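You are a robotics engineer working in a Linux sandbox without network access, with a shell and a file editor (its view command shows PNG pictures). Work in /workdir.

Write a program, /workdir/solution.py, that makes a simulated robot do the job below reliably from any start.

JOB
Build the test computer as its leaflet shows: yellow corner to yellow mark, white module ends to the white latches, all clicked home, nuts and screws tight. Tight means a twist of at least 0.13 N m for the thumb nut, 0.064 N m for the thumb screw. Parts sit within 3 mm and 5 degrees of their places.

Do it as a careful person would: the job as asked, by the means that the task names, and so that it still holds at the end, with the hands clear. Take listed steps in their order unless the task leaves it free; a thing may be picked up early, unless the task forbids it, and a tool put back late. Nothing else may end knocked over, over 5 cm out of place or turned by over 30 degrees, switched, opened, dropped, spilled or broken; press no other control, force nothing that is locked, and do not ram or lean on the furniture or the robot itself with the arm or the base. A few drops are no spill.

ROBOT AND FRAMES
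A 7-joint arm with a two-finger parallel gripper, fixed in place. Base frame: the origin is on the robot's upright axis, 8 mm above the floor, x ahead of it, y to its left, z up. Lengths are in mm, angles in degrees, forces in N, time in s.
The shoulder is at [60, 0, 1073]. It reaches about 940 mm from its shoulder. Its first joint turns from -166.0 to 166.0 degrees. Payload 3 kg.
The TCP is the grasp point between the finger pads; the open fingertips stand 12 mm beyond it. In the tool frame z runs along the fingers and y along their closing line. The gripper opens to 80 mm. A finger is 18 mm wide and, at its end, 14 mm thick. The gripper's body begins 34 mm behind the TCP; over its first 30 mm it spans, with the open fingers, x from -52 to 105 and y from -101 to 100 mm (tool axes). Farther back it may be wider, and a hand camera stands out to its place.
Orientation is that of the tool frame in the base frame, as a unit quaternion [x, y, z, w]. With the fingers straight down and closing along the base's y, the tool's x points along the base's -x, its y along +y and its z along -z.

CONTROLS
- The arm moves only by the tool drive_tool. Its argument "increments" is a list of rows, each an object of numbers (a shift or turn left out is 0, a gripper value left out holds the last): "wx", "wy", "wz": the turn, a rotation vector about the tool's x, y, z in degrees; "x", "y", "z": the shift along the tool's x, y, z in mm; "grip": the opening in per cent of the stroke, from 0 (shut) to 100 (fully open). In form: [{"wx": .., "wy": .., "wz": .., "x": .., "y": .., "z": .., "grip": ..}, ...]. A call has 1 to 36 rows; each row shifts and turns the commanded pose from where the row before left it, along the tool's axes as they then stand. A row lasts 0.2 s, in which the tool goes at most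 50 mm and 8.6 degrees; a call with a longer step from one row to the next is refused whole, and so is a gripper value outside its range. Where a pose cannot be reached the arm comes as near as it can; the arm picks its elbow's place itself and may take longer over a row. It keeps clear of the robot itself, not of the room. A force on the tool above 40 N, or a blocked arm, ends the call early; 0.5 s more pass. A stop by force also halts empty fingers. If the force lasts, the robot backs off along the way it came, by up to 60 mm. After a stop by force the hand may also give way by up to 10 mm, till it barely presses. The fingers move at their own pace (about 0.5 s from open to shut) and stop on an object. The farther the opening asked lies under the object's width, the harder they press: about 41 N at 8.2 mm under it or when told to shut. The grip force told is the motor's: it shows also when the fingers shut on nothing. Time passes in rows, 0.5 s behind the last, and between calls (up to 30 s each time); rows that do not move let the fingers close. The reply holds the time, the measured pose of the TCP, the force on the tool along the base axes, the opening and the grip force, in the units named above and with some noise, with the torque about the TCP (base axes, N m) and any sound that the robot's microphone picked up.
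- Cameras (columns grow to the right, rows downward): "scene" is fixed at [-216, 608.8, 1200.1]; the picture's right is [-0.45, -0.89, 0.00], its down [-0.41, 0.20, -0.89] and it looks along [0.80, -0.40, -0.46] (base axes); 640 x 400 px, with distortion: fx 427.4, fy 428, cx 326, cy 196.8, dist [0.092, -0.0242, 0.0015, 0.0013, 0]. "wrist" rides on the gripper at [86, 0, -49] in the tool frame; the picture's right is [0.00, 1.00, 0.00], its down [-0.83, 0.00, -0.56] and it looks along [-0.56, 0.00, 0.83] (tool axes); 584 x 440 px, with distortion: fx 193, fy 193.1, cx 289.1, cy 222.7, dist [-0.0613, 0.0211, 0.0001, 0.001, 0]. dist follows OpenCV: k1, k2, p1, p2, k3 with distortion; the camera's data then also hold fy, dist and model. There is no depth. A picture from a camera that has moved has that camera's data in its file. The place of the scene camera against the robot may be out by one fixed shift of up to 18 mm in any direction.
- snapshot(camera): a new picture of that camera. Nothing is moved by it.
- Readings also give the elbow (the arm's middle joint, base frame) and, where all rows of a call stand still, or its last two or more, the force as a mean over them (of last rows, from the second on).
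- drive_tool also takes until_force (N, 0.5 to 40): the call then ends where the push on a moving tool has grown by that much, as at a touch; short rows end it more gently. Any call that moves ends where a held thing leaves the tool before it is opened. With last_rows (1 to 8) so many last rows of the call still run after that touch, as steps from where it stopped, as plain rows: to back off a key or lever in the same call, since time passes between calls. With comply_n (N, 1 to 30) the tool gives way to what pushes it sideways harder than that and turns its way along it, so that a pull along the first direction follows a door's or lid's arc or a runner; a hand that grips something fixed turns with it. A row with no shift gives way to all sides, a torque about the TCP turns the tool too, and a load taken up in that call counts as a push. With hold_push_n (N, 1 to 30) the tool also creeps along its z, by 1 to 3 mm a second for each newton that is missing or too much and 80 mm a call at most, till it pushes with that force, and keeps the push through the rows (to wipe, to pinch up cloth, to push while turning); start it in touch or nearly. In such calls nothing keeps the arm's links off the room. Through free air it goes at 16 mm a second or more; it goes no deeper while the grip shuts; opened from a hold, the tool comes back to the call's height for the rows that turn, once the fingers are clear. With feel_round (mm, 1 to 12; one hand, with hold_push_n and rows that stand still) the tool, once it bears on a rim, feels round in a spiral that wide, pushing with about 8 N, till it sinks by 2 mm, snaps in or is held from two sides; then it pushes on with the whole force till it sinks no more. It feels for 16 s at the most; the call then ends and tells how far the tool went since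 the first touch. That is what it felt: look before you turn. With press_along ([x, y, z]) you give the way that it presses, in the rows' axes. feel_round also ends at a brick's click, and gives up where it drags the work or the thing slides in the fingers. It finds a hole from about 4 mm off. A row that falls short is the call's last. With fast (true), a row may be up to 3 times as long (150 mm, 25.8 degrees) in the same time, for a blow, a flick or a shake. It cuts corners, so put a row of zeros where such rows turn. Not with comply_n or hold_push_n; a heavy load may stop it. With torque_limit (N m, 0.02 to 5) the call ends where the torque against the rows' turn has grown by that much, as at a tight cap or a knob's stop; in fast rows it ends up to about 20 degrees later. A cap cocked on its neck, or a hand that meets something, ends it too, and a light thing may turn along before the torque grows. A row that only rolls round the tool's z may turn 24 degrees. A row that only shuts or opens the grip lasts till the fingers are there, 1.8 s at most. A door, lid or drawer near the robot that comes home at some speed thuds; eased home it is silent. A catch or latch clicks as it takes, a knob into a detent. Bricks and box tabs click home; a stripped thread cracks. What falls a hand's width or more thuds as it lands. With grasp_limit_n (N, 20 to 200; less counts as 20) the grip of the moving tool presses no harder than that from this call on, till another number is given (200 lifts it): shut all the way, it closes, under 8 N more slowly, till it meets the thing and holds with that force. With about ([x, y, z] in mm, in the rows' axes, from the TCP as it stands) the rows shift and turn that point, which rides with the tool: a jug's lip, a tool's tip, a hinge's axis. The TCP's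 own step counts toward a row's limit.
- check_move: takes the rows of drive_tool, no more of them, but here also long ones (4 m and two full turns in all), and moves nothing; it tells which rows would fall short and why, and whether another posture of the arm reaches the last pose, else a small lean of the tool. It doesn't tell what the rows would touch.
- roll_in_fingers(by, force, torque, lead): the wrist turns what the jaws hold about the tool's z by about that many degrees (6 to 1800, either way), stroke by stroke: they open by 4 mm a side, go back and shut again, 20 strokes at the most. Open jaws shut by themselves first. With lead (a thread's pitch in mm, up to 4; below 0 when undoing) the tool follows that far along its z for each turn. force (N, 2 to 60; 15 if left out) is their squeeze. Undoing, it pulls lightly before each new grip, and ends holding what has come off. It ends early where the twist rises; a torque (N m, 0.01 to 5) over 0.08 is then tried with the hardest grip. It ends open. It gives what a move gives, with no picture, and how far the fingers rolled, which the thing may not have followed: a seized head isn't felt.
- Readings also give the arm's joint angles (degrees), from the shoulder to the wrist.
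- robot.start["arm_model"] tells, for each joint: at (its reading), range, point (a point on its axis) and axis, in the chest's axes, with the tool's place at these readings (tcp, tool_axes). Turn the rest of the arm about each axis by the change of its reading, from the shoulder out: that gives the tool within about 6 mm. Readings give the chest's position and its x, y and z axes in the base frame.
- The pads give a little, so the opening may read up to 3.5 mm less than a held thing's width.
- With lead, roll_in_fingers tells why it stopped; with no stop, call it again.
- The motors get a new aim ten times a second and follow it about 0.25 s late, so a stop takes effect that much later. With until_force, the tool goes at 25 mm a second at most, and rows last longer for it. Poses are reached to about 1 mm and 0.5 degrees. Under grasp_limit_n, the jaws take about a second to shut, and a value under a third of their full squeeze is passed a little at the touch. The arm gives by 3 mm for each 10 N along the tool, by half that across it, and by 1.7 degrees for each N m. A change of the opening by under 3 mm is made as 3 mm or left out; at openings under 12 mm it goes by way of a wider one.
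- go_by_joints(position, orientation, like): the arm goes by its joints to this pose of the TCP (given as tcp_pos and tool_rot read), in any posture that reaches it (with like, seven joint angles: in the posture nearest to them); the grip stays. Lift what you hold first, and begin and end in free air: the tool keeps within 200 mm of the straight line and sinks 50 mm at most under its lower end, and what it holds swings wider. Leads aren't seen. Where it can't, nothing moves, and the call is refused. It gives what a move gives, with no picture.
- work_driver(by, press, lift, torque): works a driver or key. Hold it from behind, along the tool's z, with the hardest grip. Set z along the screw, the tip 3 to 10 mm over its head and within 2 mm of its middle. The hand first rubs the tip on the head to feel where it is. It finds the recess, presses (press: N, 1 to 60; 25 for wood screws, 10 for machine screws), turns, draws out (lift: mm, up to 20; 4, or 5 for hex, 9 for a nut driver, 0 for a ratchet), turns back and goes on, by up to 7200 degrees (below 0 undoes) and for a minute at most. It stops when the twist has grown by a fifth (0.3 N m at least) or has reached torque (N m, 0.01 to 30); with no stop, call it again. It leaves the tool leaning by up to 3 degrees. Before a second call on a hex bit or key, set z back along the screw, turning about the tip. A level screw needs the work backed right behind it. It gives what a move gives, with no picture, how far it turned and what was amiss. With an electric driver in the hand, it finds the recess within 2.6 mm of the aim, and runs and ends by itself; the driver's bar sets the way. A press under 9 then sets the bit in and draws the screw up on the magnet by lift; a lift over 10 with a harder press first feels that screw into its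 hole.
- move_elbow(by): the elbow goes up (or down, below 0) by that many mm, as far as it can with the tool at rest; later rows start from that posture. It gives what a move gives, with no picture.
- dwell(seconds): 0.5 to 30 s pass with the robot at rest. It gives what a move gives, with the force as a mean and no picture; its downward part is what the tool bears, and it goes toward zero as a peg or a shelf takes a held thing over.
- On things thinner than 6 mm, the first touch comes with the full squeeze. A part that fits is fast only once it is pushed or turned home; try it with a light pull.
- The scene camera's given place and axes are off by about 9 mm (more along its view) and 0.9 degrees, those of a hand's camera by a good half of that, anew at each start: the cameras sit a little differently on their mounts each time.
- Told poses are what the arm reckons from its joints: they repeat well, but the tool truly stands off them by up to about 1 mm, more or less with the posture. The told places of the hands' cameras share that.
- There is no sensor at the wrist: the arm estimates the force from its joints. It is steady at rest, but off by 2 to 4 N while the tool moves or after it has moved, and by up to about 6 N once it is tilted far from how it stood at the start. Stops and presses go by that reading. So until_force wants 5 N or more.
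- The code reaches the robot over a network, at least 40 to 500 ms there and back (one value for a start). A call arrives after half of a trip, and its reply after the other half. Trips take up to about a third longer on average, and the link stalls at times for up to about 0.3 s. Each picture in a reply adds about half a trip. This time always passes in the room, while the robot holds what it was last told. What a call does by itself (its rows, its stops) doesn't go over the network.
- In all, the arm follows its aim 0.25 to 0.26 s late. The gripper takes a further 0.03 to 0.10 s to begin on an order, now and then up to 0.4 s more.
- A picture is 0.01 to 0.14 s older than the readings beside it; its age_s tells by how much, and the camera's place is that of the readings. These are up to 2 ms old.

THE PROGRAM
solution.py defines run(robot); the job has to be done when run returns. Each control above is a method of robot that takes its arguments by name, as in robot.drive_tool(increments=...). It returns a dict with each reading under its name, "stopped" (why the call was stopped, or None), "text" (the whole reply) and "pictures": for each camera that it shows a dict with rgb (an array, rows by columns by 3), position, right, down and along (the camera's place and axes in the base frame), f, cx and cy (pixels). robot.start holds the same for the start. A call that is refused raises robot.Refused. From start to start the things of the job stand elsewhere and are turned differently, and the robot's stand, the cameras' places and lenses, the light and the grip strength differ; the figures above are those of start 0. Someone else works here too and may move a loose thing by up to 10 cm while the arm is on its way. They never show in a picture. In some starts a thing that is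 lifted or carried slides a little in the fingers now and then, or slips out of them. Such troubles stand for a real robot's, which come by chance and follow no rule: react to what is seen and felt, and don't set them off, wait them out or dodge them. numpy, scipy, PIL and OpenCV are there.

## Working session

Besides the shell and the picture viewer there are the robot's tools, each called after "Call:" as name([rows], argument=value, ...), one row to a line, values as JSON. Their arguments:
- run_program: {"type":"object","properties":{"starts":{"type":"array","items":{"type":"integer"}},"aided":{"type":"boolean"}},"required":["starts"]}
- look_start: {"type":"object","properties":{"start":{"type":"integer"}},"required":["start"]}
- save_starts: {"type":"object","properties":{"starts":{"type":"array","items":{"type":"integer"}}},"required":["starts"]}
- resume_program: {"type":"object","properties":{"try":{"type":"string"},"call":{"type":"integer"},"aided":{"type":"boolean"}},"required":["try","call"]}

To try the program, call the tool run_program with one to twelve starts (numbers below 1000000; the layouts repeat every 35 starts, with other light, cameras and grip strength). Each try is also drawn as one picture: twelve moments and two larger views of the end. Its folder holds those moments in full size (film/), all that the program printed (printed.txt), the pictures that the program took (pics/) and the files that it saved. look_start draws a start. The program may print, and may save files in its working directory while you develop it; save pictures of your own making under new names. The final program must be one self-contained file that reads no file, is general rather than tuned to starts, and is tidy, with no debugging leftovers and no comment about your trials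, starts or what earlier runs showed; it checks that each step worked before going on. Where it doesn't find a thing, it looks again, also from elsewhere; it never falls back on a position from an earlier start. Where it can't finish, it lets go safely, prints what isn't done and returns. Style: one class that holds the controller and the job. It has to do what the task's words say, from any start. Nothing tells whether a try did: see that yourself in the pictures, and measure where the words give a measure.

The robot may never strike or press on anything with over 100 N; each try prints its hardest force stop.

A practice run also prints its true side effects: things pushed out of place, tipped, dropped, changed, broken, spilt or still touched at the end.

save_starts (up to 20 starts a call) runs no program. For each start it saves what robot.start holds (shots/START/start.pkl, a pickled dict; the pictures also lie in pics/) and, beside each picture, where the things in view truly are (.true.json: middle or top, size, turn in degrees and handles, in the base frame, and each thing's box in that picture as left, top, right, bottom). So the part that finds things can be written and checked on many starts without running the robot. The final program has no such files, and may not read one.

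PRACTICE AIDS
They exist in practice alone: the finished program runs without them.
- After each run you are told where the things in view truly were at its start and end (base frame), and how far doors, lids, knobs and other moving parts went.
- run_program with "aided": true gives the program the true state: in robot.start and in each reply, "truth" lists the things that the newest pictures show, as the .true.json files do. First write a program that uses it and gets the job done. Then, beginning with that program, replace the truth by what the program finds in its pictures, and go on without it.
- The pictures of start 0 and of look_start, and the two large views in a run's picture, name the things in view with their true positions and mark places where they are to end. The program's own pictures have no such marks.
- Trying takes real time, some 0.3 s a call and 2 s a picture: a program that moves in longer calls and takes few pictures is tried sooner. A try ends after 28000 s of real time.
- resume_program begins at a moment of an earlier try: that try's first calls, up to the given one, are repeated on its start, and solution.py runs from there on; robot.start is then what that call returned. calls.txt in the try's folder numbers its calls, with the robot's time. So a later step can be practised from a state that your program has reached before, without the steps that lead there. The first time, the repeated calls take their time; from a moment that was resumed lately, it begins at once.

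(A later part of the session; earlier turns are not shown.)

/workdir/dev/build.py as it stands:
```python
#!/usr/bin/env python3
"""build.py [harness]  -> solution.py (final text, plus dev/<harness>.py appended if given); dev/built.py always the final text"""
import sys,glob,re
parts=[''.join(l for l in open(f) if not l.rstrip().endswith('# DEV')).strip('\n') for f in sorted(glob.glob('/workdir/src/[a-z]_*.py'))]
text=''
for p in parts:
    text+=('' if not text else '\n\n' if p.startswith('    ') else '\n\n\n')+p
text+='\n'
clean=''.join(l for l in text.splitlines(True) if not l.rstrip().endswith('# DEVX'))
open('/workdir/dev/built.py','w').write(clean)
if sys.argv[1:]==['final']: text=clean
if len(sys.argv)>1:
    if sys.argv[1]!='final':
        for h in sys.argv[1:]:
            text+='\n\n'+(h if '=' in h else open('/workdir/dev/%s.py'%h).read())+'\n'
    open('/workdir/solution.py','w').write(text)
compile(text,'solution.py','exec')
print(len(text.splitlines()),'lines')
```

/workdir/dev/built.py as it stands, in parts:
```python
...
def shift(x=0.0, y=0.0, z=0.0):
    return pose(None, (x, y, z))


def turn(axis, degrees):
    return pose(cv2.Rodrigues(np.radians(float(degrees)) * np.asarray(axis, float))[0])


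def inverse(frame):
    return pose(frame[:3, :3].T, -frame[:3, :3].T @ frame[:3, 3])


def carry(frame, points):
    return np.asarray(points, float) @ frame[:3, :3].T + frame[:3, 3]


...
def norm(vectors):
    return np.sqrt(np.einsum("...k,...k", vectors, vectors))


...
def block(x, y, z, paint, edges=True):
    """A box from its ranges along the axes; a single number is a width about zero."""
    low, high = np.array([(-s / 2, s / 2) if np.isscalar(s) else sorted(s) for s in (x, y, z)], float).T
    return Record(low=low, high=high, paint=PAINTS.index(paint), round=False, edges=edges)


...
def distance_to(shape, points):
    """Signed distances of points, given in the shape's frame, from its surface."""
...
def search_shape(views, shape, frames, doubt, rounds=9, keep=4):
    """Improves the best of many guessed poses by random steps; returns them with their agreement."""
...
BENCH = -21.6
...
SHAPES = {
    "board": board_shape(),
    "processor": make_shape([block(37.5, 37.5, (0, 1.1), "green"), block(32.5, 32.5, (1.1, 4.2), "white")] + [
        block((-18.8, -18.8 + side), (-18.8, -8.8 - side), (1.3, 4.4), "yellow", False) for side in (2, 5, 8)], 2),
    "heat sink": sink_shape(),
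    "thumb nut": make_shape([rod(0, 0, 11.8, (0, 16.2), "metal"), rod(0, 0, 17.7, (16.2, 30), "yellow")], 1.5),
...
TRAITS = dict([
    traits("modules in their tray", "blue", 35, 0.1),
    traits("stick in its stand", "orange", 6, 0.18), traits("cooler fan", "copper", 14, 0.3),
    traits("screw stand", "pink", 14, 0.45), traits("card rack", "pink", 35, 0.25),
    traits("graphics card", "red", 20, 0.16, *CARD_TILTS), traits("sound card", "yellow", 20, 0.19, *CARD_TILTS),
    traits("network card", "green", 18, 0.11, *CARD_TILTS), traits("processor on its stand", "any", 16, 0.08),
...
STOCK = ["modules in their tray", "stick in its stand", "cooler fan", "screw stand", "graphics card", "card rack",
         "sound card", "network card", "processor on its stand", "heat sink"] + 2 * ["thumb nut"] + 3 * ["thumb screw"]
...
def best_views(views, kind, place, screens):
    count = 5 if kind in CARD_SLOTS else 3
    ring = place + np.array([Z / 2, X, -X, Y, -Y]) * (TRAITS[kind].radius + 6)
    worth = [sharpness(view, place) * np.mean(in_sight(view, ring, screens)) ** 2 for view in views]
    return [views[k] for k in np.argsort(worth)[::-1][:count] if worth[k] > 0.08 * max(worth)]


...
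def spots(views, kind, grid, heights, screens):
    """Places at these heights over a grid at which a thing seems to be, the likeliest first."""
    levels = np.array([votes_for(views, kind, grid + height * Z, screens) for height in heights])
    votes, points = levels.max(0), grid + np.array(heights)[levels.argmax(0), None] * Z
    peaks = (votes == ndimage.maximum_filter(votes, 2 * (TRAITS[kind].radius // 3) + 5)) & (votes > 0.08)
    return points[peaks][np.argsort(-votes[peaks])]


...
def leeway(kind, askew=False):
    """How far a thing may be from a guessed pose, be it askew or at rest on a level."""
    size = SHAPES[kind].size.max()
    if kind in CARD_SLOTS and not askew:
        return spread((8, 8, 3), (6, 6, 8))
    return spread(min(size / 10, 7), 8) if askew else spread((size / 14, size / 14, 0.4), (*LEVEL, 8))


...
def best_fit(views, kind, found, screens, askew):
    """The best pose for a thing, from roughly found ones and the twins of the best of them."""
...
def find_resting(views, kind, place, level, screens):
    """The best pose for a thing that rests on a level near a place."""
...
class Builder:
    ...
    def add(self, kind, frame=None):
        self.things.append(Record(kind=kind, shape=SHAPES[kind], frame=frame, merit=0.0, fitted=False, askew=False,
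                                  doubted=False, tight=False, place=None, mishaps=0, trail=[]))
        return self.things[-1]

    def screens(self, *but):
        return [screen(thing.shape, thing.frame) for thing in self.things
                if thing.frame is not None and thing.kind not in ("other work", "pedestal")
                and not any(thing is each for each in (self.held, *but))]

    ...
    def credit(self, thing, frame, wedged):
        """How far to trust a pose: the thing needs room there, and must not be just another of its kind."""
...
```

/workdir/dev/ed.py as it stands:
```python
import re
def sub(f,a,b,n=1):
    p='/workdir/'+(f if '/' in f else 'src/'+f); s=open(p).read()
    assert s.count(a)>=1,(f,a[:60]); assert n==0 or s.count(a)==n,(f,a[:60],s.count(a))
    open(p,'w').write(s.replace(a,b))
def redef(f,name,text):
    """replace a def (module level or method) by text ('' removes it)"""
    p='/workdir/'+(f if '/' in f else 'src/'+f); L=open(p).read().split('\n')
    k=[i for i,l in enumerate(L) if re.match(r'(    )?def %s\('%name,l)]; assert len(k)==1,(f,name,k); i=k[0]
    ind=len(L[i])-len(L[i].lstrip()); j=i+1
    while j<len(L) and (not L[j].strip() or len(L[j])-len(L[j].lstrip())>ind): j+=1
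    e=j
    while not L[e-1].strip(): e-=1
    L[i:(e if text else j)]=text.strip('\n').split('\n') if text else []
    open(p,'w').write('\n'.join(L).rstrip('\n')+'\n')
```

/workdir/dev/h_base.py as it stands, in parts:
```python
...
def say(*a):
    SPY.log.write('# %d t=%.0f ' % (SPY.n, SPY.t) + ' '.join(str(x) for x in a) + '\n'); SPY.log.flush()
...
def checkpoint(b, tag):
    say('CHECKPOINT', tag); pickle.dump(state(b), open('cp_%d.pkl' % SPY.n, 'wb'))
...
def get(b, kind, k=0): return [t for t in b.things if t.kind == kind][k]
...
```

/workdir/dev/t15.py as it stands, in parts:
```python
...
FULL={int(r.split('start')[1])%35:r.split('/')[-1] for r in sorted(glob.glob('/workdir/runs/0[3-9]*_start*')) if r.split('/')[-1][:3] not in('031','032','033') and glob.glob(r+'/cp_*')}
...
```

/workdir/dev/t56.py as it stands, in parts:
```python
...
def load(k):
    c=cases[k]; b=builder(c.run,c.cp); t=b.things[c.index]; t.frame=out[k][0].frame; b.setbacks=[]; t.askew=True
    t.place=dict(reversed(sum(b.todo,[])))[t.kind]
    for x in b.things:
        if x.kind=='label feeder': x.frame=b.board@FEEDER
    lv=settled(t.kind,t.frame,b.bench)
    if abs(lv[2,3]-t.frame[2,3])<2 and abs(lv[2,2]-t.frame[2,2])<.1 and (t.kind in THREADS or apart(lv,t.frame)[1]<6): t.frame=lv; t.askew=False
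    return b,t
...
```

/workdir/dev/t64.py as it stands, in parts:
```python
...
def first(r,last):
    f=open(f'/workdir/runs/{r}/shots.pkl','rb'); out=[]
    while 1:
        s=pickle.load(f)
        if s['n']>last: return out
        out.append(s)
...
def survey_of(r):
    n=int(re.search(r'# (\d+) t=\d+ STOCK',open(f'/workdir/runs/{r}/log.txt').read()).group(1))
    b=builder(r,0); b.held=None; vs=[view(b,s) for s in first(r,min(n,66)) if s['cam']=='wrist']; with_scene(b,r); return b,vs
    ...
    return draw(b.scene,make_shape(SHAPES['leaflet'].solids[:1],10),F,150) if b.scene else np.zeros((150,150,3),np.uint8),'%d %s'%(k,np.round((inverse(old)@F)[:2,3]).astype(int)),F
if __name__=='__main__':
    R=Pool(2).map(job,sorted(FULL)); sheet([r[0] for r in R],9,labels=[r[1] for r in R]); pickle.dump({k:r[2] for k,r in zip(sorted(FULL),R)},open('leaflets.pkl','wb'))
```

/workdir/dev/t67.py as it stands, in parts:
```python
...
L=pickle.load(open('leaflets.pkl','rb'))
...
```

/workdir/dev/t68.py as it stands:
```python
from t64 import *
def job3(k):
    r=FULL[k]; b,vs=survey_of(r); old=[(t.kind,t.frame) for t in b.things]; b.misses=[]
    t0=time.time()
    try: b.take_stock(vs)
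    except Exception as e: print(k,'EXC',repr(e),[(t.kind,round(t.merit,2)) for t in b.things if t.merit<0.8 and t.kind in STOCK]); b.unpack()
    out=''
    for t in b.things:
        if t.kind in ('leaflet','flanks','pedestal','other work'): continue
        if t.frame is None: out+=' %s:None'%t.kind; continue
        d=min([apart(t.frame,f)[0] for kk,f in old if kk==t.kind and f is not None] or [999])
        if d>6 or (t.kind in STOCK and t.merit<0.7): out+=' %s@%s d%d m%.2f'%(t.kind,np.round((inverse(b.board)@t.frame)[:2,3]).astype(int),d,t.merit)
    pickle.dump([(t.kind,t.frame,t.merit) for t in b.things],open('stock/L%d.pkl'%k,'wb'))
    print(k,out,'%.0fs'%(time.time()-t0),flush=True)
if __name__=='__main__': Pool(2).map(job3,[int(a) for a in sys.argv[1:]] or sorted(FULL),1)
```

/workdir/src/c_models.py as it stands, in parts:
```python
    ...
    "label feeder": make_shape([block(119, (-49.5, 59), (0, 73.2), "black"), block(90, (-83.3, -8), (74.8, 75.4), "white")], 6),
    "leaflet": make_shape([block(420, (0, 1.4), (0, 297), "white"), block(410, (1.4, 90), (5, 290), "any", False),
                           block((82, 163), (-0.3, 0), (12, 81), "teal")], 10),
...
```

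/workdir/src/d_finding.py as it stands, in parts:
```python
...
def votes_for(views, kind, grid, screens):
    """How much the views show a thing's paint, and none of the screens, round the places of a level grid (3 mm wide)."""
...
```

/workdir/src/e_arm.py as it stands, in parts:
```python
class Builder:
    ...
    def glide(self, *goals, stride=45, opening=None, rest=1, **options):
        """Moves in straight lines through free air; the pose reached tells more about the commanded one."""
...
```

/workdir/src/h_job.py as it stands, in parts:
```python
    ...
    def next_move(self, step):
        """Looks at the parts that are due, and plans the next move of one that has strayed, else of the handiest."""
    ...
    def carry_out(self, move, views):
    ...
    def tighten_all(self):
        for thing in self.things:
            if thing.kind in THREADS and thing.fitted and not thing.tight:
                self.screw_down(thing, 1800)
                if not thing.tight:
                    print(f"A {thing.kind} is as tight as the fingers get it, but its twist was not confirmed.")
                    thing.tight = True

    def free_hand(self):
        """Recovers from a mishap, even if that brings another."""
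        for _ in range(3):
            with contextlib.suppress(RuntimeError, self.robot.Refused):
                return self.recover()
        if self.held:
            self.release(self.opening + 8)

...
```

View /workdir/v/a.png

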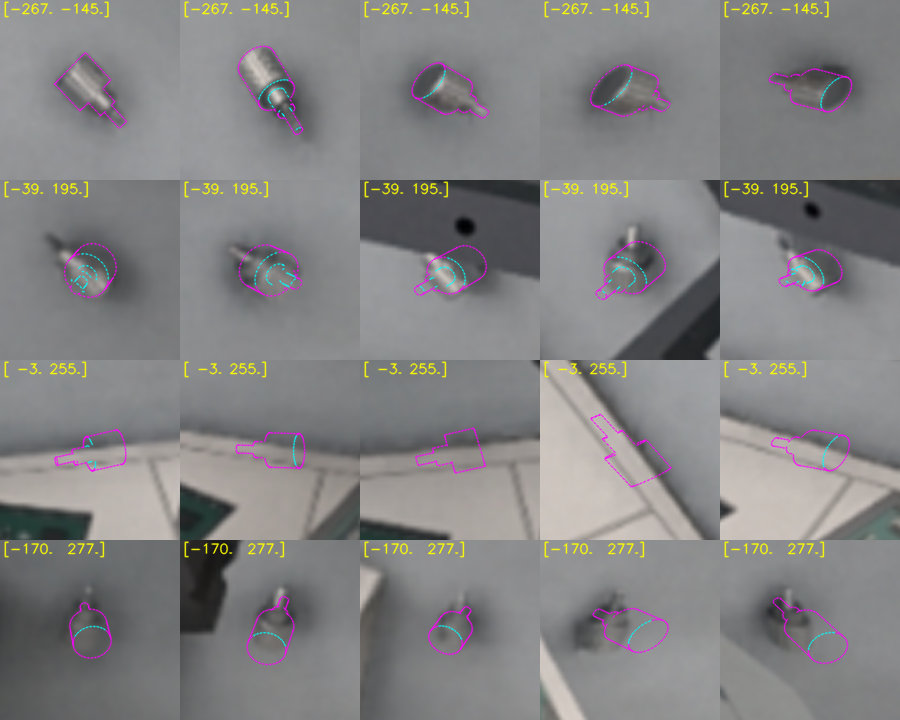

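```bash
cd /workdir && cat src/d_finding.py | sed '/^def judge/,/^def twins/d'
```

```text
# ---------------------------------------------------------------- finding things

def joined(members):
    """One shape from kinds and their offsets."""
    return make_shape([Record(**{**vars(solid), "low": solid.low + offset, "high": solid.high + offset})
                       for kind, offset in members for solid in SHAPES[kind].solids], 3)


GROUPS = {"modules in their tray": [("module tray", (0, 0, 0))] + [("memory module", (x, 0, 6)) for x in (-39, -13, 13, 39)],
          "processor on its stand": [("processor stand", (0, 0, 0)), ("processor", (0, 0, 13))],
          "stick in its stand": [("stick stand", (0, 0, 0)), ("boot stick", (0, 0, 5))]}
SHAPES.update({name: joined(members) for name, members in GROUPS.items()})


def resting(kind, *tilts):
    """The poses in which a thing with these tilts touches a level at zero, under its middle."""
    frames = [tilt @ shift(*-SHAPES[kind].middle) for tilt in tilts or [np.eye(4)]]
    return [shift(z=-carry(frame, outline(SHAPES[kind]))[:, 2].min()) @ frame for frame in frames]


def traits(kind, paint, radius, usual, *tilts):
    """How a thing is found: as a spot of a paint and radius, in a resting pose, with about the usual merit."""
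    return kind, Record(paint=paint, radius=radius, usual=usual, rests=resting(kind, *tilts))


UPRIGHT, ON_HEAD, FLAT = np.eye(4), turn(X, 180), (turn(Y, 90), turn(Y, -90))
CARD_TILTS = (UPRIGHT, *FLAT, turn(Y, 55), turn(Y, -55))
TRAITS = dict([
    traits("modules in their tray", "blue", 35, 0.1),
    traits("stick in its stand", "orange", 6, 0.18), traits("cooler fan", "copper", 14, 0.3),
    traits("screw stand", "pink", 14, 0.45), traits("card rack", "pink", 35, 0.25),
    traits("graphics card", "red", 20, 0.16, *CARD_TILTS), traits("sound card", "yellow", 20, 0.19, *CARD_TILTS),
    traits("network card", "green", 18, 0.11, *CARD_TILTS), traits("processor on its stand", "any", 16, 0.08),
    traits("heat sink", "fins", 22, 0.13), traits("thumb nut", "yellow", 6, 0.18, FLAT[0], UPRIGHT, ON_HEAD),
    traits("thumb screw", "nickel", 6, 0.17, FLAT[0], ON_HEAD), traits("processor", "any", 16, 0.1),
    traits("memory module", "blue", 16, 0.11, UPRIGHT, *FLAT),
    traits("boot stick", "orange", 7, 0.18, turn(X, 90), turn(Y, 90), ON_HEAD)])
STOCK = ["modules in their tray", "stick in its stand", "cooler fan", "screw stand", "graphics card", "card rack",
         "sound card", "network card", "processor on its stand", "heat sink"] + 2 * ["thumb nut"] + 3 * ["thumb screw"]
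NESTED = [{"card rack", kind} for kind in CARD_SLOTS] + [
    {"module tray", "memory module"}, {"stick stand", "boot stick"}, {"screw stand", "thumb screw"}]
GREYS = ["nickel", "white", "metal", "fins", "any"]
LOOKALIKES = {"nickel": GREYS, "fins": GREYS + ["black"], "any": GREYS + list(HUES)[1:], "copper": ["orange"], "orange": ["copper"]}
LEVEL = (1e-3, 1e-3)


def sharpness(view, points):
    """How well a view shows these places on the bench: best from near and from straight above."""
    toward = view.eye[:3, 3] - points
    return (toward[..., 2] / norm(toward)) ** 3 * (200 / norm(toward)) ** 2


def best_views(views, kind, place, screens):
    count = 5 if kind in CARD_SLOTS else 3
    ring = place + np.array([Z / 2, X, -X, Y, -Y]) * (TRAITS[kind].radius + 6)
    worth = [sharpness(view, place) * np.mean(in_sight(view, ring, screens)) ** 2 for view in views]
    return [views[k] for k in np.argsort(worth)[::-1][:count] if worth[k] > 0.08 * max(worth)]


def votes_for(views, kind, grid, screens):
    """How much the views show a thing's paint, and none of the screens, round the places of a level grid (3 mm wide)."""
    trait, points = TRAITS[kind], grid.reshape(-1, 3)
    weights, values = np.zeros((2, len(views), len(points)), np.float32)
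    for view, weight, value in zip(views, weights, values):
        sharp = sharpness(view, points)
        index = np.flatnonzero(sharp > 0.03)
        pixels = project(view, points[index])
        weight[index] = sharp[index] ** (0.3 if kind in CARD_SLOTS else 1) * (free_range(view, pixels) > 500)
        value[index] = showing(colours(view, pixels), trait.paint)
    hot = np.sum(weights * values, 0) > 0.1 * np.sum(weights, 0)
    for view, weight in zip(views, weights):
        index = np.flatnonzero(hot & (weight > 0))
        weight[index] *= in_sight(view, points[index], screens, 3.0, 0.5)
    votes = (hot * np.sum(weights * values, 0) / (np.sum(weights, 0) + 0.08)).reshape(grid.shape[:2])
    votes, around = (cv2.GaussianBlur(votes, (0, 0), trait.radius / share) for share in (4.5, 1.5))
    return votes - around * (trait.paint in ("nickel", "any"))


def spots(views, kind, grid, heights, screens):
    """Places at these heights over a grid at which a thing seems to be, the likeliest first."""
    levels = np.array([votes_for(views, kind, grid + height * Z, screens) for height in heights])
    votes, points = levels.max(0), grid + np.array(heights)[levels.argmax(0), None] * Z
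    peaks = (votes == ndimage.maximum_filter(votes, 2 * (TRAITS[kind].radius // 3) + 5)) & (votes > 0.08)
    return points[peaks][np.argsort(-votes[peaks])]


def surroundings(views, shape, frame, paint, screens):
    """The share of a band round a shape's outline that shows a paint; on other things it counts half."""
    values = []
    for view in views:
        middle = carry(frame, shape.middle)
        facing = pose(axes_from(middle - view.eye[:3, 3], view.eye[:3, 0]), middle)
        points = carry(frame, outline(shape))
        ways = carry(facing, [(np.cos(angle), np.sin(angle), 0) for angle in np.arange(24) * np.pi / 12]) - middle
        corners = points[np.argmax(points @ ways.T, axis=0)] + 9 * ways
        band = np.vstack([corners + share * (np.roll(corners, 1, axis=0) - corners) for share in (0, 0.25, 0.5, 0.75)])
        band = band[free_range(view, project(view, band)) > 500]
        bare = in_sight(view, band, screens, 3.0, -90.0)
        values.append(showing(colours(view, project(view, band)), paint) * np.where(bare, 1, 0.5))
    return np.sum(np.concatenate(values)) / (sum(map(len, values)) + 10)


def telling_views(views, shape, frame, screens):
    """The views that show most of a shape, the best first."""
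    worth = []
    for view in views:
        toward = view.eye[:3, 3] - carry(frame, shape.middle)
        worth.append(exposed(view, shape, frame[None], screens)[1].sum() * toward[2] / norm(toward) ** 3)
    return [views[k] for k in np.argsort(worth)[::-1] if worth[k] > 0.12 * max(max(worth), 1e-9)]


    """Poses in which a thing looks much the same."""
    shape, flips = SHAPES[kind], []
    if askew or kind in (*CARD_SLOTS, "memory module", "boot stick"):
        flips += [turn(axis, 180) for axis in (X, Y, Z)]
    if askew and shape.size[1] > 125:
        flips += [shift(y=side) for side in (-24, -12, 12, 24)]
    if "processor" in kind:
        flips += [turn(Z, angle) for angle in (90, 180, 270)]
    elif kind in ("heat sink", "cooler fan"):
        flips += [turn(Z, 90)] + [shift(*5 * way) for way in (X, -X, Y, -Y)]
    elif kind == "modules in their tray":
        flips += [turn(Z, 180)]
    middle = shape.middle if shape.round[0] else (shape.low[0] + shape.high[0]) / 2
    return [frame @ shift(*middle) @ flip @ shift(*-middle) for flip in flips]


def best_fit(views, kind, found, screens, askew):
    """The best pose for a thing, from roughly found ones and the twins of the best of them."""
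    doubt = leeway(kind, askew)
    best = max((judge(views, kind, each.frame, doubt, screens) for each in found), key=lambda each: each.merit)
    frames = [best.frame] + twins(kind, best.frame, askew) if best.merit > 0.15 else []
    return max([best] + [judge(views, kind, frame, doubt, screens, (8, 5, 3, 2, 1.5)) for frame in frames],
               key=lambda each: each.merit)


def find_resting(views, kind, place, level, screens):
    """The best pose for a thing that rests on a level near a place."""
    small, span, doubt = SHAPES[kind].size.max() < 30, TRAITS[kind].radius // 17, leeway(kind)
    offsets = list(itertools.product(np.arange(-span, span + 1) * 21, repeat=2))
    found, chosen = [], best_views(views, kind, place, screens)
    for rest in TRAITS[kind].rests:
        turned = [turn(Z, yaw) @ rest for yaw in range(0, 360, 15)]
        guesses = [shift(place[0] + x, place[1] + y, level + 5 * (doubt[2] > 1)) @ each
                   for each in turned for x, y in offsets]
        found += search_shape(chosen, SHAPES[kind], guesses, doubt, keep=7 if small else 3)
    return best_fit(views, kind, sorted(found, key=lambda each: -each.share)[:7 if small else 5], screens, False)


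def find_tumbled(views, masked, kind, place, screens):
    """The best pose for a thing that lies anyhow about a place; the masked views leave out what looks like it."""
    shape, chance, count = SHAPES[kind], np.random.default_rng(0), 8000
    guesses = np.tile(np.eye(4), (count, 1, 1))
    guesses[:, :3, :3] = Rotation.from_quat(chance.normal(size=(count, 4))).as_matrix()
    within = shape.middle + chance.uniform(-0.3, 0.3, (count, 3)) * shape.size
    guesses[:, :3, 3] = place + chance.normal(size=(count, 3)) * (2, 2, 5) - np.einsum("kij,kj->ki", guesses[:, :3, :3], within)
    found = search_shape(best_views(masked, kind, place, screens), shape, guesses, 1.3 * leeway(kind, True), 12, 14)
    return best_fit(views, kind, found, screens, True)
```

```bash
cd /workdir/dev && export OMP_NUM_THREADS=1 OPENBLAS_NUM_THREADS=1 && sed -n '/^def showing/,/^def block/p' ../src/b_vision.py; sed -n '/^def match_edges/,/^def fit_shape/p' ../src/b_vision.py; cat ../src/h_base.py 2>/dev/null | head -5; ls ../src ../dev/h_*; python3 - <<'EOF'
import json,glob
t=json.load(open(glob.glob('/workdir/shots/34/pics/*scene*.true.json')[0])); print(str(t)[:600])
EOF
```

```text
def showing(colour, paint):
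    """Like likeness, but the smooth grey of the bench does not pass for metal, nor bench or board for any paint."""
    _, strength, light, contrast = colour
    like = likeness(colour, paint)
    if paint == "nickel":
        like *= ramp(contrast, 0.018, 0.024)
    if paint in ("metal", "fins", "any"):
        odd = 0.55 * ramp(light, 0.42, -0.1) if paint == "fins" else ramp(strength, 0.22, 0.1)
        like *= np.maximum(np.maximum(ramp(contrast, 0.035, 0.04), ramp(light, 0.8, 0.15)), odd)
    if paint == "any":
        like *= 1 - np.maximum(likeness(colour, "teal"), likeness(colour, "black"))
    return like


def evidence(colour, paint):
    """From -1 to 1, whether colours are those of a part with that paint; about 0 where it is dark."""
    like = showing(colour, paint)
    if paint in HUES:
        like = np.maximum(like, 0.42 * ramp(colour[2], 0.24, -0.12))
    return (2 * like - 1) * (paint != "any")


# ---------------------------------------------------------------- shapes

def block(x, y, z, paint, edges=True):
def match_edges(view, edges, reach):
    """Seeks each edge along its normal; adds how far off it lies, in pixels, and how well it shows."""
    steps = np.arange(-np.ceil(reach) - 2, np.ceil(reach) + 2.1, 0.5)
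    lines = edges.pixels[:, None] + edges.normal[:, None] * steps[:, None]
    sideways = (edges.normal[:, ::-1] * (0.7, -0.7))[:, None]
    values = sum(sample(view.image, lines + side * sideways) * np.float32(0.5) for side in (-1, 1))
    colour = tones(values, view.gains)
    change = (values[:, 4:-2, :3] - values[:, 2:-4, :3]) * view.gains
    slope = np.sqrt(np.abs(1.5 * norm(change) ** 2 - 3.5 * (change @ np.full(3, 1 / 3)) ** 2))
    slope *= 0.7 / (0.2 + colour[2].mean(1, keepdims=True))
    warm = np.any(edges.paints == PAINTS.index("nickel"), axis=0) & ~edges.crease
    warmth = np.log(values[warm, :, :3] + 800) @ (1, -0.5, -0.5)
    slope[warm] = np.hypot(0.7 * slope[warm], 2.0 * (warmth[:, 4:-2] - warmth[:, 2:-4]))
    fits = np.ones((2,) + slope.shape)
    for paint in np.unique(edges.paints[edges.paints < BEYOND]):
        for side, near in ((0, np.s_[:-6]), (1, np.s_[6:])):
            rows = edges.paints[side] == paint
            fits[side, rows] = 0.12 + 0.88 * likeness(colour[:, rows, near], PAINTS[paint])
            if paint < len(HUES):
                rows = (edges.paints[side] == BEYOND) & (edges.paints[1 - side] == paint)
                fits[side, rows] = 1 - 0.6 * likeness(colour[:, rows, near], PAINTS[paint])
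    peak = (slope[:, 1:-1] >= slope[:, :-2]) & (slope[:, 1:-1] > slope[:, 2:])
    clear = np.maximum(slope - 0.006, 0)
    quality = (clear / (clear + 0.025) * fits[0] * fits[1])[:, 1:-1] * peak
    best = np.argmax(quality * np.exp(-0.5 * (steps[4:-4] / reach) ** 2), axis=1)
    row = np.arange(len(best))
    before, top, after = (slope[row, best + k] for k in range(3))
    edges.offset = steps[4:-4][best] + 0.25 * np.clip((after - before) / (2 * top - before - after + 1e-9), -1, 1)
    edges.quality = quality[row, best]
    return edges


def edge_rows(view, frame, edges):
    """How the edge offsets change with a small motion of the shape in its own frame."""
    seen = inverse(view.eye) @ frame
    base = to_pixels(view, carry(seen, edges.points))
    slide = np.column_stack([np.sum((to_pixels(view, carry(seen, edges.points + 0.01 * axis)) - base)
                                    * edges.normal, 1) / 0.01 for axis in np.eye(3)])
    return np.hstack([slide, np.cross(edges.points, slide)])


def edge_weights(edges, misses, reach):
    scale = max(0.45, 0.35 * reach)
    return edges.quality * np.where(edges.crease, 0.4, 1.0) / (1 + (misses / scale) ** 2) ** 2


def spread(shift_mm, turn_degrees):
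    """Standard deviations of a pose along and about three axes."""
    return np.r_[np.ones(3) * shift_mm, np.radians(np.ones(3) * turn_degrees)]


def solve_edges(found, rows, reach, doubt, gone):
    """The step that brings matched edges together, heedless of outliers, and the share that then fit."""
    edges = Record(**{name: np.concatenate([getattr(each, name) for each in found])
                      for name in ("offset", "quality", "crease")})
    step = np.zeros(len(doubt))
    if len(rows) < 8:
        return step, 0.0
    for width in (3, 1.5, 1, 1):
        weights = edge_weights(edges, edges.offset - rows @ step, reach * width)
        step = np.linalg.solve((rows.T * weights) @ rows + np.diag(doubt ** -2.0),
                               (rows.T * weights) @ edges.offset - gone / doubt ** 2)
    close = edges.quality * np.exp(-0.5 * ((edges.offset - rows @ step) / 0.7) ** 2)
    return step, np.average(close, weights=np.where(edges.crease, 0.2, 1.0))


def fit_shape(views, shape, frame, doubt, anchor=None, reaches=(8, 5, 3, 2, 2), screens=(), expected=None):
../dev/h_base.py
../dev/h_drop.py
../dev/h_full.py
../dev/h_resume.py
../dev/h_stock.py
../dev/h_survey.py
../dev/h_x1.py
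../dev/h_x2.py
../dev/h_x3.py
../dev/h_x4.py
../dev/h_x5.py
../dev/h_x6.py
../dev/h_x7.py

../src:
a_geom.py
b_vision.py
c_models.py
d_finding.py
d_grips.py
e_arm.py
f_sight.py
f_think.py
g_hand.py
h_job.py
z_run.py
{'time_s': 0.0, 'things': [{'name': 'processor', 'centre': [616.0, 176.0, 754.0], 'size': [38.0, 38.0, 4.0], 'yaw': -32.0, 'tilt': 0, 'foot_top_z': [752.0, 756.0], 'box': [294, 259, 325, 279]}, {'name': 'heat sink', 'centre': [851.0, 223.0, 759.0], 'size': [80.0, 124.0, 41.0], 'yaw': -6.0, 'tilt': 0, 'foot_top_z': [739.0, 780.0], 'box': [424, 251, 482, 310]}, {'name': 'thumb nut', 'centre': [335.0, 290.0, 748.0], 'size': [18.0, 18.0, 30.0], 'yaw': -113.0, 'tilt': 90, 'foot_top_z': [739.0, 757.0], 'box': [192, 207, 209, 219]}, {'name': 'thumb nut', 'centre': [720.0, 173.0, 748.0], 'size': [18.0
```

```bash
cd /workdir/dev && export OMP_NUM_THREADS=1 OPENBLAS_NUM_THREADS=1 && cat > t70.py <<'EOF'
from t64 import *
import built
def truths(r,kind):
    n=int(re.search(r'# (\d+) t=\d+ STOCK',open(f'/workdir/runs/{r}/log.txt').read()).group(1))
    out=[]
    for s in first(r,min(n,66)):
        for t in s['truth'] or []:
            if t['name']==kind and all(norm(np.subtract(t['centre'],o['centre']))>8 for o in out): out.append(t)
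    return out
def fr2(views,kind,place,level,screens,mode):
    doubt=leeway(kind); chosen=best_views(views,kind,place,screens); found=[]
    for rest in TRAITS[kind].rests:
        up=abs(rest[2,2])>0.9
        guesses=[shift(place[0],place[1],level)@turn(Z,yaw)@rest for yaw in range(0,360,15)]
        if mode==1: found+=search_shape(chosen,SHAPES[kind],guesses,doubt,keep=1 if up else 9)
        if mode==2: found+=[Record(frame=g) for g in guesses[::24 if up else 2]]
        if mode==3: found+=[Record(frame=g@shift(z=0 if up else -5)) for g in guesses[::24 if up else 2]]
    return best_fit(views,kind,found,screens,False)
KIND=os.environ.get('KIND','thumb screw')
def job4(k):
    r=FULL[k]; b,vs=survey_of(r); b.things=[]; b.misses=[]
    for kind,f,m in pickle.load(open('stock/L%d.pkl'%k,'rb')):
        if kind!=KIND: b.add(kind,f)
    t=b.add(KIND); T=truths(r,KIND); sc=b.screens(t)
    xs, ys = np.arange(-550, 520, 3.0), np.arange(-205, 320, 3.0)
    grid = carry(b.board, np.stack(np.meshgrid(xs, ys, BENCH), axis=-1)[:, :, 0])
    P=spots(vs,KIND,grid,[1.3*carry(TRAITS[KIND].rests[0],t.shape.middle)[2]],sc)
    out='%d n%d'%(k,len(P)); R=[]
    for i,p in enumerate(P[:14]):
        d=[norm((p-x['centre'])[:2]) for x in T]; true=min(d)<14
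        if not true and i>5: continue
        F=[find_resting(vs,KIND,p,b.bench,sc)]+[fr2(vs,KIND,p,b.bench,sc,m) for m in (1,2,3)]
        ms=[f.merit*b.credit(t,f.frame,False) for f in F]
        er=[norm(carry(f.frame,t.shape.middle)-T[np.argmin(d)]['centre']) for f in F]
        R.append((k,i,true,ms,er))
        if true: out+=' [%d: %s]'%(i,' '.join('%.2f/%.0f'%(m,e) for m,e in zip(ms,er)))
        elif max(ms)>0.5: out+=' (F%d %s)'%(i,' '.join('%.2f'%m for m in ms))
    if sum(x[2] for x in R)<len(T): out+=' MISSING'
    print(out,flush=True); return R
if __name__=='__main__':
    R=sum(Pool(2).map(job4,[int(a) for a in sys.argv[1:]] or sorted(FULL),1),[])
    M=np.array([r[3] for r in R if r[2]]); E=np.array([r[4] for r in R if r[2]]); Fm=np.array([r[3] for r in R if not r[2]])
    print(M.mean(0),(M<0.85*M.max(1,keepdims=True)).sum(0),(E>3.5).sum(0),len(M),(Fm>0.5).sum(0))
EOF
timeout 570 python3 t70.py | cut -c1-210
```

```text
Traceback (most recent call last):
  File "/workdir/dev/t70.py", line 19, in <module>
    KIND=os.environ.get('KIND','thumb screw')
         ^^
NameError: name 'os' is not defined. Did you forget to import 'os'?
```

```bash
cd /workdir/dev && export OMP_NUM_THREADS=1 OPENBLAS_NUM_THREADS=1 && sed -i 's/^import built/import built,os/' t70.py && timeout 570 python3 t70.py | cut -c1-210 > o.txt; tail -1 o.txt; grep -c . o.txt; grep "^34\|^2 \|^10 \|MISS\|(F" o.txt
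```

```text
[1.51 1.67 1.24 1.61] [30  0 69  9] [32  0 70  6] 104 [ 9  8 16 21]
36
1 n140 [0: 2.03/1 2.03/1 1.12/10 2.02/1] [1: 1.74/1 1.74/1 1.70/1 1.66/1] (F2 0.00 0.00 0.00 0.57) [4: 1.35/2 1.35/2 1.32/2 1.28/2] (F5 0.00 0.00 0.71 0.00)
0 n146 [0: 1.83/1 1.83/1 1.05/8 1.82/1] [1: 1.21/6 1.62/2 1.62/2 1.62/2] [2: 1.39/1 1.39/1 1.37/1 1.36/1] (F4 0.55 0.55 0.00 0.33)
2 n155 [0: 1.08/1 1.08/1 0.73/8 0.97/2] [1: 0.79/6 1.19/1 1.11/0 1.11/1] [3: 0.68/9 0.96/1 0.97/1 0.93/1]
3 n154 [0: 0.98/8 1.17/1 1.11/7 1.24/1] [1: 1.67/1 1.67/1 1.67/1 1.69/1] [2: 1.19/6 1.74/1 1.12/7 1.74/1] (F5 0.71 0.00 0.69 0.64)
5 n149 [0: 1.91/0 1.91/0 1.14/8 1.91/0] [1: 1.83/1 1.83/1 1.20/8 1.71/1] [2: 1.80/1 1.80/1 1.07/8 1.78/0] (F3 0.00 0.00 0.00 0.59)
8 n171 [0: 1.58/1 1.58/1 1.17/9 1.53/1] [1: 1.50/1 1.50/1 1.42/1 1.44/1] [2: 1.77/1 1.77/1 1.77/1 1.79/2] (F3 0.00 0.00 0.67 0.65) (F4 0.00 0.00 0.00 0.62)
10 n153 [0: 1.49/1 1.49/1 0.82/7 1.60/0] [1: 1.40/0 1.40/0 1.00/8 1.35/1] [2: 0.80/6 1.22/1 1.19/1 1.14/1]
11 n167 [0: 1.76/1 1.76/1 1.27/8 1.74/1] [1: 1.87/1 1.87/1 1.34/9 1.76/0] [2: 1.69/1 1.72/1 1.06/8 1.73/1] (F3 0.64 0.64 0.65 0.62)
16 n168 [0: 1.86/2 1.86/2 1.65/9 1.85/2] [1: 1.90/1 1.90/1 1.92/1 1.89/1] [2: 1.67/1 1.71/1 1.60/1 1.65/1] (F3 0.00 0.00 0.59 0.60) (F5 0.00 0.92 0.70 0.00)
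18 n150 [0: 2.16/0 2.23/0 1.20/8 2.14/1] [1: 2.09/1 2.09/1 1.56/7 1.97/1] [2: 1.01/6 1.76/1 0.98/9 1.71/2] (F3 0.00 0.00 0.52 0.00)
19 n166 [0: 1.02/6 1.35/1 1.34/1 1.35/1] [1: 1.27/8 1.67/1 1.04/8 1.61/2] [2: 1.29/1 1.29/1 0.74/9 1.30/1] (F3 0.00 0.00 0.00 0.58) (F4 0.00 0.00 0.51 0.44) (F5 0.00 0.00 0.58 0.60)
20 n165 [0: 1.72/0 1.72/0 1.23/8 1.63/1] [1: 1.40/7 2.06/1 1.31/8 2.04/1] [2: 1.82/1 1.82/1 1.22/6 1.89/1] (F4 0.00 0.00 0.00 0.54)
21 n184 [0: 1.77/1 1.80/2 1.75/1 1.77/1] [1: 1.65/1 1.65/1 1.63/1 1.63/1] [2: 1.41/2 1.41/2 0.97/8 1.43/2] (F4 0.00 0.00 0.51 0.53) (F5 0.87 0.95 0.00 0.96)
22 n142 [0: 1.02/4 1.59/2 1.61/1 0.94/5] [1: 1.76/1 1.76/1 1.22/9 1.73/2] [2: 0.91/4 1.16/2 1.21/1 0.81/3] (F3 0.64 0.64 0.54 0.60) (F5 0.51 0.51 0.00 0.52)
23 n152 [0: 1.51/2 1.54/1 0.85/10 1.47/1] [1: 1.68/1 1.68/1 1.68/1 1.69/1] [2: 1.37/1 1.37/1 0.64/8 1.37/1] (F4 0.52 0.52 0.00 0.00)
26 n160 [0: 2.01/1 2.01/1 1.44/9 2.01/1] [1: 1.78/0 1.78/0 1.18/9 1.75/1] [2: 1.42/1 1.43/1 0.94/8 1.43/2] (F5 0.00 0.00 0.61 0.71)
27 n160 [0: 1.73/0 1.74/0 1.09/10 1.75/0] [1: 1.83/1 1.83/1 1.29/9 1.87/0] [2: 1.49/1 1.49/1 1.49/2 1.48/2] (F5 0.00 0.00 0.52 0.52)
31 n151 [0: 1.95/1 1.95/1 1.91/1 1.91/1] [1: 1.64/1 1.64/1 0.99/8 1.63/1] [2: 1.19/7 1.76/1 1.15/8 1.75/1] (F4 0.55 0.00 0.00 0.00)
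32 n156 [0: 1.29/8 1.75/1 1.14/7 1.73/1] [1: 2.07/1 2.08/1 1.10/8 2.02/1] [2: 1.96/1 1.96/1 1.93/1 1.98/1] (F5 0.58 0.58 0.49 0.55)
33 n182 [0: 1.86/1 1.86/1 1.23/11 1.81/1] [1: 1.37/8 1.98/1 1.25/9 1.98/1] [2: 1.04/9 1.83/0 1.03/9 1.82/1] (F4 0.00 0.00 0.57 0.58)
34 n160 [0: 2.45/1 2.54/0 1.67/9 2.43/1] (F1 0.00 0.00 0.57 0.61) [3: 1.19/8 1.86/1 1.51/3 1.00/4] (F4 0.00 0.00 0.00 0.50) (F5 0.00 0.00 0.59 0.60) MISSING
```

```bash
cd /workdir/dev && export OMP_NUM_THREADS=1 OPENBLAS_NUM_THREADS=1 && cat > e4.py <<'EOF'
from ed import *
sub('d_finding.py','''        found += search_shape(chosen, SHAPES[kind], guesses, doubt, keep=7 if small else 3)
    return best_fit(views, kind, sorted(found, key=lambda each: -each.share)[:7 if small else 5], screens, False)''',
'''        found += search_shape(chosen, SHAPES[kind], guesses, doubt, keep=(1 if abs(rest[2, 2]) > 0.9 else 9) if small else 3)
    return best_fit(views, kind, sorted(found, key=lambda each: -each.share)[:11 if small else 5], screens, False)''')
sub('c_models.py','block(410, (1.4, 90), (5, 290), "any", False)','block(410, (1.4, 90), (-10, 290), "any", False)')
EOF
python3 e4.py; cd ..; python3 dev/build.py; cd dev; cat > t71.py <<'EOF'
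from t70 import *
k=34; r=FULL[k]; b,vs=survey_of(r); b.things=[]; b.misses=[]
print(SHAPES['thumb nut'].size, SHAPES['thumb screw'].size)
for kind,f,m in pickle.load(open('stock/L%d.pkl'%k,'rb')):
    if kind!=KIND: b.add(kind,f)
t=b.add(KIND); T=truths(r,KIND); sc=b.screens(t)
xs, ys = np.arange(-550, 520, 3.0), np.arange(-205, 320, 3.0)
grid = carry(b.board, np.stack(np.meshgrid(xs, ys, BENCH), axis=-1)[:, :, 0])
V=votes_for(vs,KIND,grid+8.4*Z,sc)
P=spots(vs,KIND,grid,[8.4],sc)
for i,p in enumerate(P[:40]):
    q=carry(inverse(b.board),p); print(i,np.round(q[:2]),round(V[np.argmin(abs(ys-q[1])),np.argmin(abs(xs-q[0]))],2),end='; ')
print([np.round(carry(inverse(b.board),x['centre'])) for x in T])
cv2.imwrite('/workdir/v/a.png',cv2.resize(np.uint8(np.clip(V[::-1]*500,0,255)),None,fx=3,fy=3))
EOF
python3 t71.py
```

```text
2374 lines
[17.7 17.7 30. ] [13.8 13.8 25. ]
0 [-262. -148.] 0.52; 1 [407.  65.] 0.46; 2 [-31. 188.] 0.43; 3 [-550.  -43.] 0.43; 4 [ -4. 251.] 0.42; 5 [110. 239.] 0.41; 6 [ 53. 245.] 0.41; 7 [ 80. 242.] 0.41; 8 [-34. 254.] 0.41; 9 [ 23. 248.] 0.41; 10 [167. 233.] 0.41; 11 [-121.  263.] 0.41; 12 [-64. 257.] 0.41; 13 [140. 236.] 0.41; 14 [197. 230.] 0.4; 15 [356. 140.] 0.4; 16 [-91. 260.] 0.4; 17 [-169.  272.] 0.38; 18 [227. 227.] 0.38; 19 [254. 224.] 0.38; 20 [518. -97.] 0.37; 21 [272. 221.] 0.36; 22 [-511.   17.] 0.34; 23 [-157.  161.] 0.34; 24 [374.  68.] 0.33; 25 [-454.   17.] 0.33; 26 [-424.  146.] 0.31; 27 [407. 155.] 0.31; 28 [ 518. -142.] 0.3; 29 [-418.   20.] 0.29; 30 [446. -52.] 0.29; 31 [293. 266.] 0.29; 32 [290. 251.] 0.28; 33 [455.   8.] 0.28; 34 [ 230. -100.] 0.28; 35 [-64. 161.] 0.28; 36 [-172.  131.] 0.27; 37 [ 320. -136.] 0.27; 38 [-136.  299.] 0.27; 39 [188. 158.] 0.27; [array([-170.,  277.,  -16.]), array([-267., -146.,  -15.]), array([-35.,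 193., -16.])]
```

View /workdir/v/a.png

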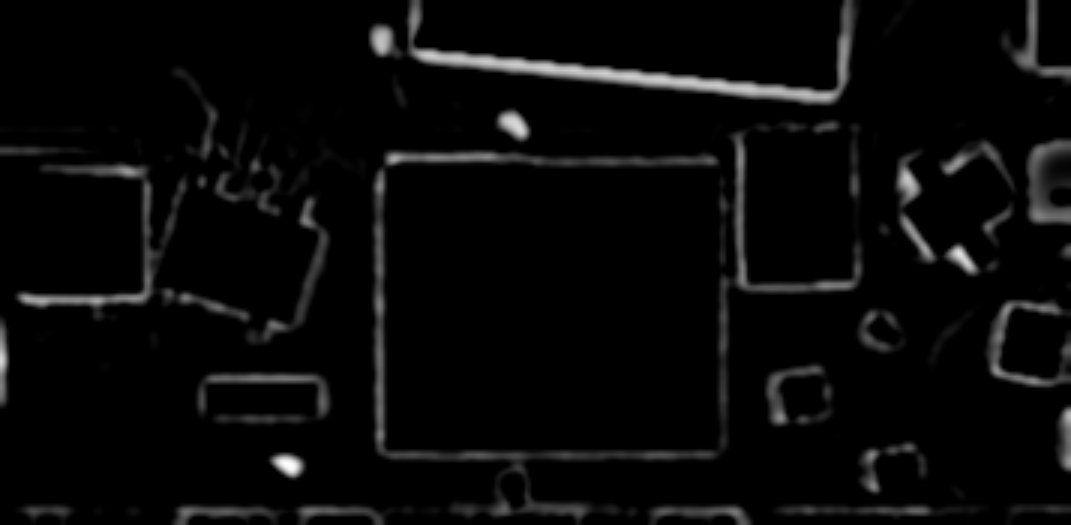

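```bash
cd /workdir/dev && export OMP_NUM_THREADS=1 OPENBLAS_NUM_THREADS=1 && grep -A3 "^def ramp" ../src/*.py; cat > e4.py <<'EOF'
from ed import *
sub('d_finding.py','''    return points[peaks][np.argsort(-votes[peaks])]''',
'''    room = np.min([distance_to(each.shape, carry(each.back, points[peaks])) for each in screens], axis=0)
    return points[peaks][np.argsort(-votes[peaks] * np.clip(room / 6, 0.6, 1))]''')
EOF
python3 e4.py; cd ..; python3 dev/build.py; cd dev; python3 t71.py | cut -c1-300; python3 t68.py 34 2 3 10; cat t54.py | head -40
```

```text
../src/b_vision.py:def ramp(values, edge, width):
../src/b_vision.py-    """From 0 to 1 as the values pass an edge; from 1 to 0 if the width is negative."""
../src/b_vision.py-    return np.minimum(np.maximum(values * (1 / width) + (0.5 - edge / width), 0), 1)
../src/b_vision.py-
2375 lines
[17.7 17.7 30. ] [13.8 13.8 25. ]
0 [-262. -148.] 0.52; 1 [407.  65.] 0.46; 2 [-31. 188.] 0.43; 3 [-550.  -43.] 0.43; 4 [ -4. 251.] 0.42; 5 [110. 239.] 0.41; 6 [ 53. 245.] 0.41; 7 [ 80. 242.] 0.41; 8 [-34. 254.] 0.41; 9 [ 23. 248.] 0.41; 10 [167. 233.] 0.41; 11 [-121.  263.] 0.41; 12 [-64. 257.] 0.41; 13 [140. 236.] 0.41; 14 [197. 2
2  16s
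34  thumb screw@[-25 184] d25 m1.86 thumb screw@[351 137] d359 m0.78 23s
3  16s
10  thumb nut@[325 229] d0 m0.40 16s
from d import *
cases=pickle.load(open('drops.pkl','rb')); sel=[int(a) for a in sys.argv[2:]] or range(len(cases)); out={}
cache={}
for k in sel:
    c=cases[k]
    if c.run not in cache: cache={c.run:shots(c.run)}
    b=builder(c.run,c.cp); t=b.things[c.index]; ctr=np.array(c.truth['centre'])
    vs=[view(b,s) for s in cache[c.run] if s['n'] in c.ns and not s['held']]
    worth=[sharpness(v,ctr)*in_sight(v,ctr[None]+np.array([X,-X,Y,-Y])*t.shape.size.max()/2,[]).mean()**2 for v in vs]
    if len(vs)<3: continue
    i=int(np.argmax([np.sum(np.sqrt(np.clip(worth[j:j+3],0,1.5)))*(1.1 if j==0 else 1) for j in range(len(vs)-2)])); vs=vs[i:i+3]
    t0=time.time(); F=list(itertools.islice(b.sightings(t,vs,ctr+(20,-20,0),120),5)); f=max(F,key=lambda f:f.merit)
    e=norm(carry(f.frame,t.shape.middle)-ctr); tilt=np.degrees(np.arccos(np.clip(f.frame[2,2],-1,1)))
    ok=e<7 and abs(tilt-c.truth['tilt'])<6 and f.merit>.6
    out[k]=(f,[v.n for v in vs],ok)
    print(k,'ok %.1f'%f.merit if ok else ('BAD',c.kind,[round(float(x.merit),2) for x in F],'err %.1f tilt %.0f/%d'%(e,tilt,c.truth['tilt']),np.round(worth[i:i+3],1).tolist()),'%.0fs'%(time.time()-t0),end=' | ' if ok else '\n',flush=True)
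pickle.dump(out,open('found%s.pkl'%sys.argv[1],'wb'))
```

```bash
cd /workdir/dev && export OMP_NUM_THREADS=1 OPENBLAS_NUM_THREADS=1 && cat > e4.py <<'EOF'
from ed import *
sub('d_finding.py','''    room = np.min([distance_to(each.shape, carry(each.back, points[peaks])) for each in screens], axis=0)
    return points[peaks][np.argsort(-votes[peaks] * np.clip(room / 6, 0.6, 1))]''',
'''    if TRAITS[kind].paint == "nickel":
        votes = votes * np.sqrt(np.abs(cv2.cornerMinEigenVal(np.maximum(votes, 0), 9)))
    return points[peaks][np.argsort(-votes[peaks])]''')
sub('d_finding.py','''at which a thing seems to be, the likeliest first."""''','''at which a thing seems to be, the likeliest first; mere rims count less."""''')
EOF
python3 e4.py; cd ..; python3 dev/build.py; cd dev; cat > t72.py <<'EOF'
from t70 import *
def j(k):
    r=FULL[k]; b,vs=survey_of(r); b.things=[]; b.misses=[]; out='%d:'%k
    for KIND in ('thumb screw','thumb nut'):
        b.things=[]
        for kind,f,m in pickle.load(open('stock/L%d.pkl'%k,'rb')):
            if kind!=KIND and kind!='thumb screw': b.add(kind,f)
        t=b.add(KIND); T=truths(r,KIND); sc=b.screens(t)
        xs, ys = np.arange(-550, 520, 3.0), np.arange(-205, 320, 3.0)
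        grid = carry(b.board, np.stack(np.meshgrid(xs, ys, BENCH), axis=-1)[:, :, 0])
        P=spots(vs,KIND,grid,[1.3*carry(TRAITS[KIND].rests[0],t.shape.middle)[2]],sc)
        out+=str(sorted(next((i for i,p in enumerate(P) if norm((p-x['centre'])[:2])<14),99) for x in T)).replace(' ','')
    return out
print(' '.join(Pool(2).map(j,sorted(FULL))))
EOF
python3 t72.py
```

```text
2376 lines
0:[0,1,2][0,1] 1:[0,1,2][0,1] 2:[0,1,4][2,3] 3:[0,1,2][0,1] 4:[0,1,2][0,1] 5:[0,1,2][0,1] 6:[0,1,2][0,1] 7:[0,1,2][0,1] 8:[0,1,2][0,1] 9:[0,1,2][2,3] 10:[0,1,2][0,1] 11:[0,1,2][0,1] 12:[0,1,2][0,1] 13:[0,1,2][2,3] 14:[0,1,2][0,1] 15:[0,1,2][0,1] 16:[0,1,2][2,3] 17:[0,1,2][0,1] 18:[0,1,2][3,4] 19:[0,1,2][0,1] 20:[0,1,2][0,1] 21:[0,1,2][0,1] 22:[0,1,2][0,1] 23:[0,1,2][0,1] 24:[0,1,2][0,1] 25:[0,1,2][5,6] 26:[0,1,2][0,1] 27:[0,1,4][0,1] 28:[0,1,2][0,1] 29:[0,1,2][5,6] 30:[0,1,2][0,1] 31:[0,1,2][0,1] 32:[0,1,2][0,1] 33:[0,1,2][0,1] 34:[0,2,3][0,1]
```

```bash
cd /workdir/dev && export OMP_NUM_THREADS=1 OPENBLAS_NUM_THREADS=1 && python3 t68.py 34 2 27 17 && python3 - <<'EOF'
from ed import *
sub('dev/t67.py','''    for t in b.things:
        if t.kind=='leaflet': t.frame=L[k]; t.shape=SHAPES['leaflet']
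        t.trail=[]
''','''    b.things=[]
    for kind,f,m in pickle.load(open('stock/L%d.pkl'%k,'rb')): b.add(kind,f).merit=m
    b.things[0].fitted=True
''')
EOF
timeout 500 python3 t67.py 34 2
```

```text
34  thumb screw@[-25 184] d25 m1.86 thumb screw@[-169  263] d147 m1.71 14s
2  18s
27  16s
17  heat sink:None 23s
2 gra=243 net>576 net=255 sou>437 75s
34 SHOVE(screw@[-25 184] [33 33] op71 c97) 100s
```

```bash
cd /workdir/dev && export OMP_NUM_THREADS=1 OPENBLAS_NUM_THREADS=1 && cat > e4.py <<'EOF'
from ed import *
redef('h_job.py','fit_parts','''
    def fit_parts(self, step):
        """Fits the parts of a step, striking off their places; a mishap or a dead end means another try."""
        patience, last = 10 + 8 * len(step), None
        while patience > 0:
            move, patience = None, patience - 1
            try:
                if not step:
                    return self.tighten_all()
                move, views = self.next_move(step)
                self.carry_out(move, views)
                if move.thing.fitted:
                    step.remove((move.thing.kind, move.thing.place))
            except LookupError as dead_end:
                say("DEAD END", dead_end, [f.name for f in traceback.extract_tb(dead_end.__traceback__)][1:])  # DEVX
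                last, patience, self.setbacks = dead_end, patience - 8, []
            except (RuntimeError, ValueError, self.robot.Refused) as mishap:
                say("MISHAP", mishap, [f.name for f in traceback.extract_tb(mishap.__traceback__)][1:])  # DEVX
                last = mishap
                if move:
                    move.thing.mishaps += 1
                self.free_hand()
            self.glide(self.aim); checkpoint(self, "move done")  # DEVX
        raise LookupError(last or "too many tries")
''')
EOF
python3 e4.py; cd ..; cat dev/h_full.py; cat dev/M.sh; python3 dev/build.py h_base h_full; cp -r src bak/src_040; free -m
```

```text
def run(robot):
    b = begin(robot); b.build(); say('END', b.todo)
#!/bin/bash
# M.sh RUN [from to]: only lines with trouble, and the one after
python3 /workdir/dev/L.py "$@" | sed -E 's/\[[a-z_, ]*\]//g; s/ cp[0-9]+$//; s/the force on the tool passed its limit at/LIM/; s/\(the readings are from after the stop\)//; s/row [0-9]+: //' | grep -A1 -E '!|FAILED|SHOVE|GIVE' | grep -v '^--' | cut -c1-${W:-300}
2448 lines
               total        used        free      shared  buff/cache   available
Mem:            3984         405        3048          13         802        3579
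Swap:              0           0           0
```

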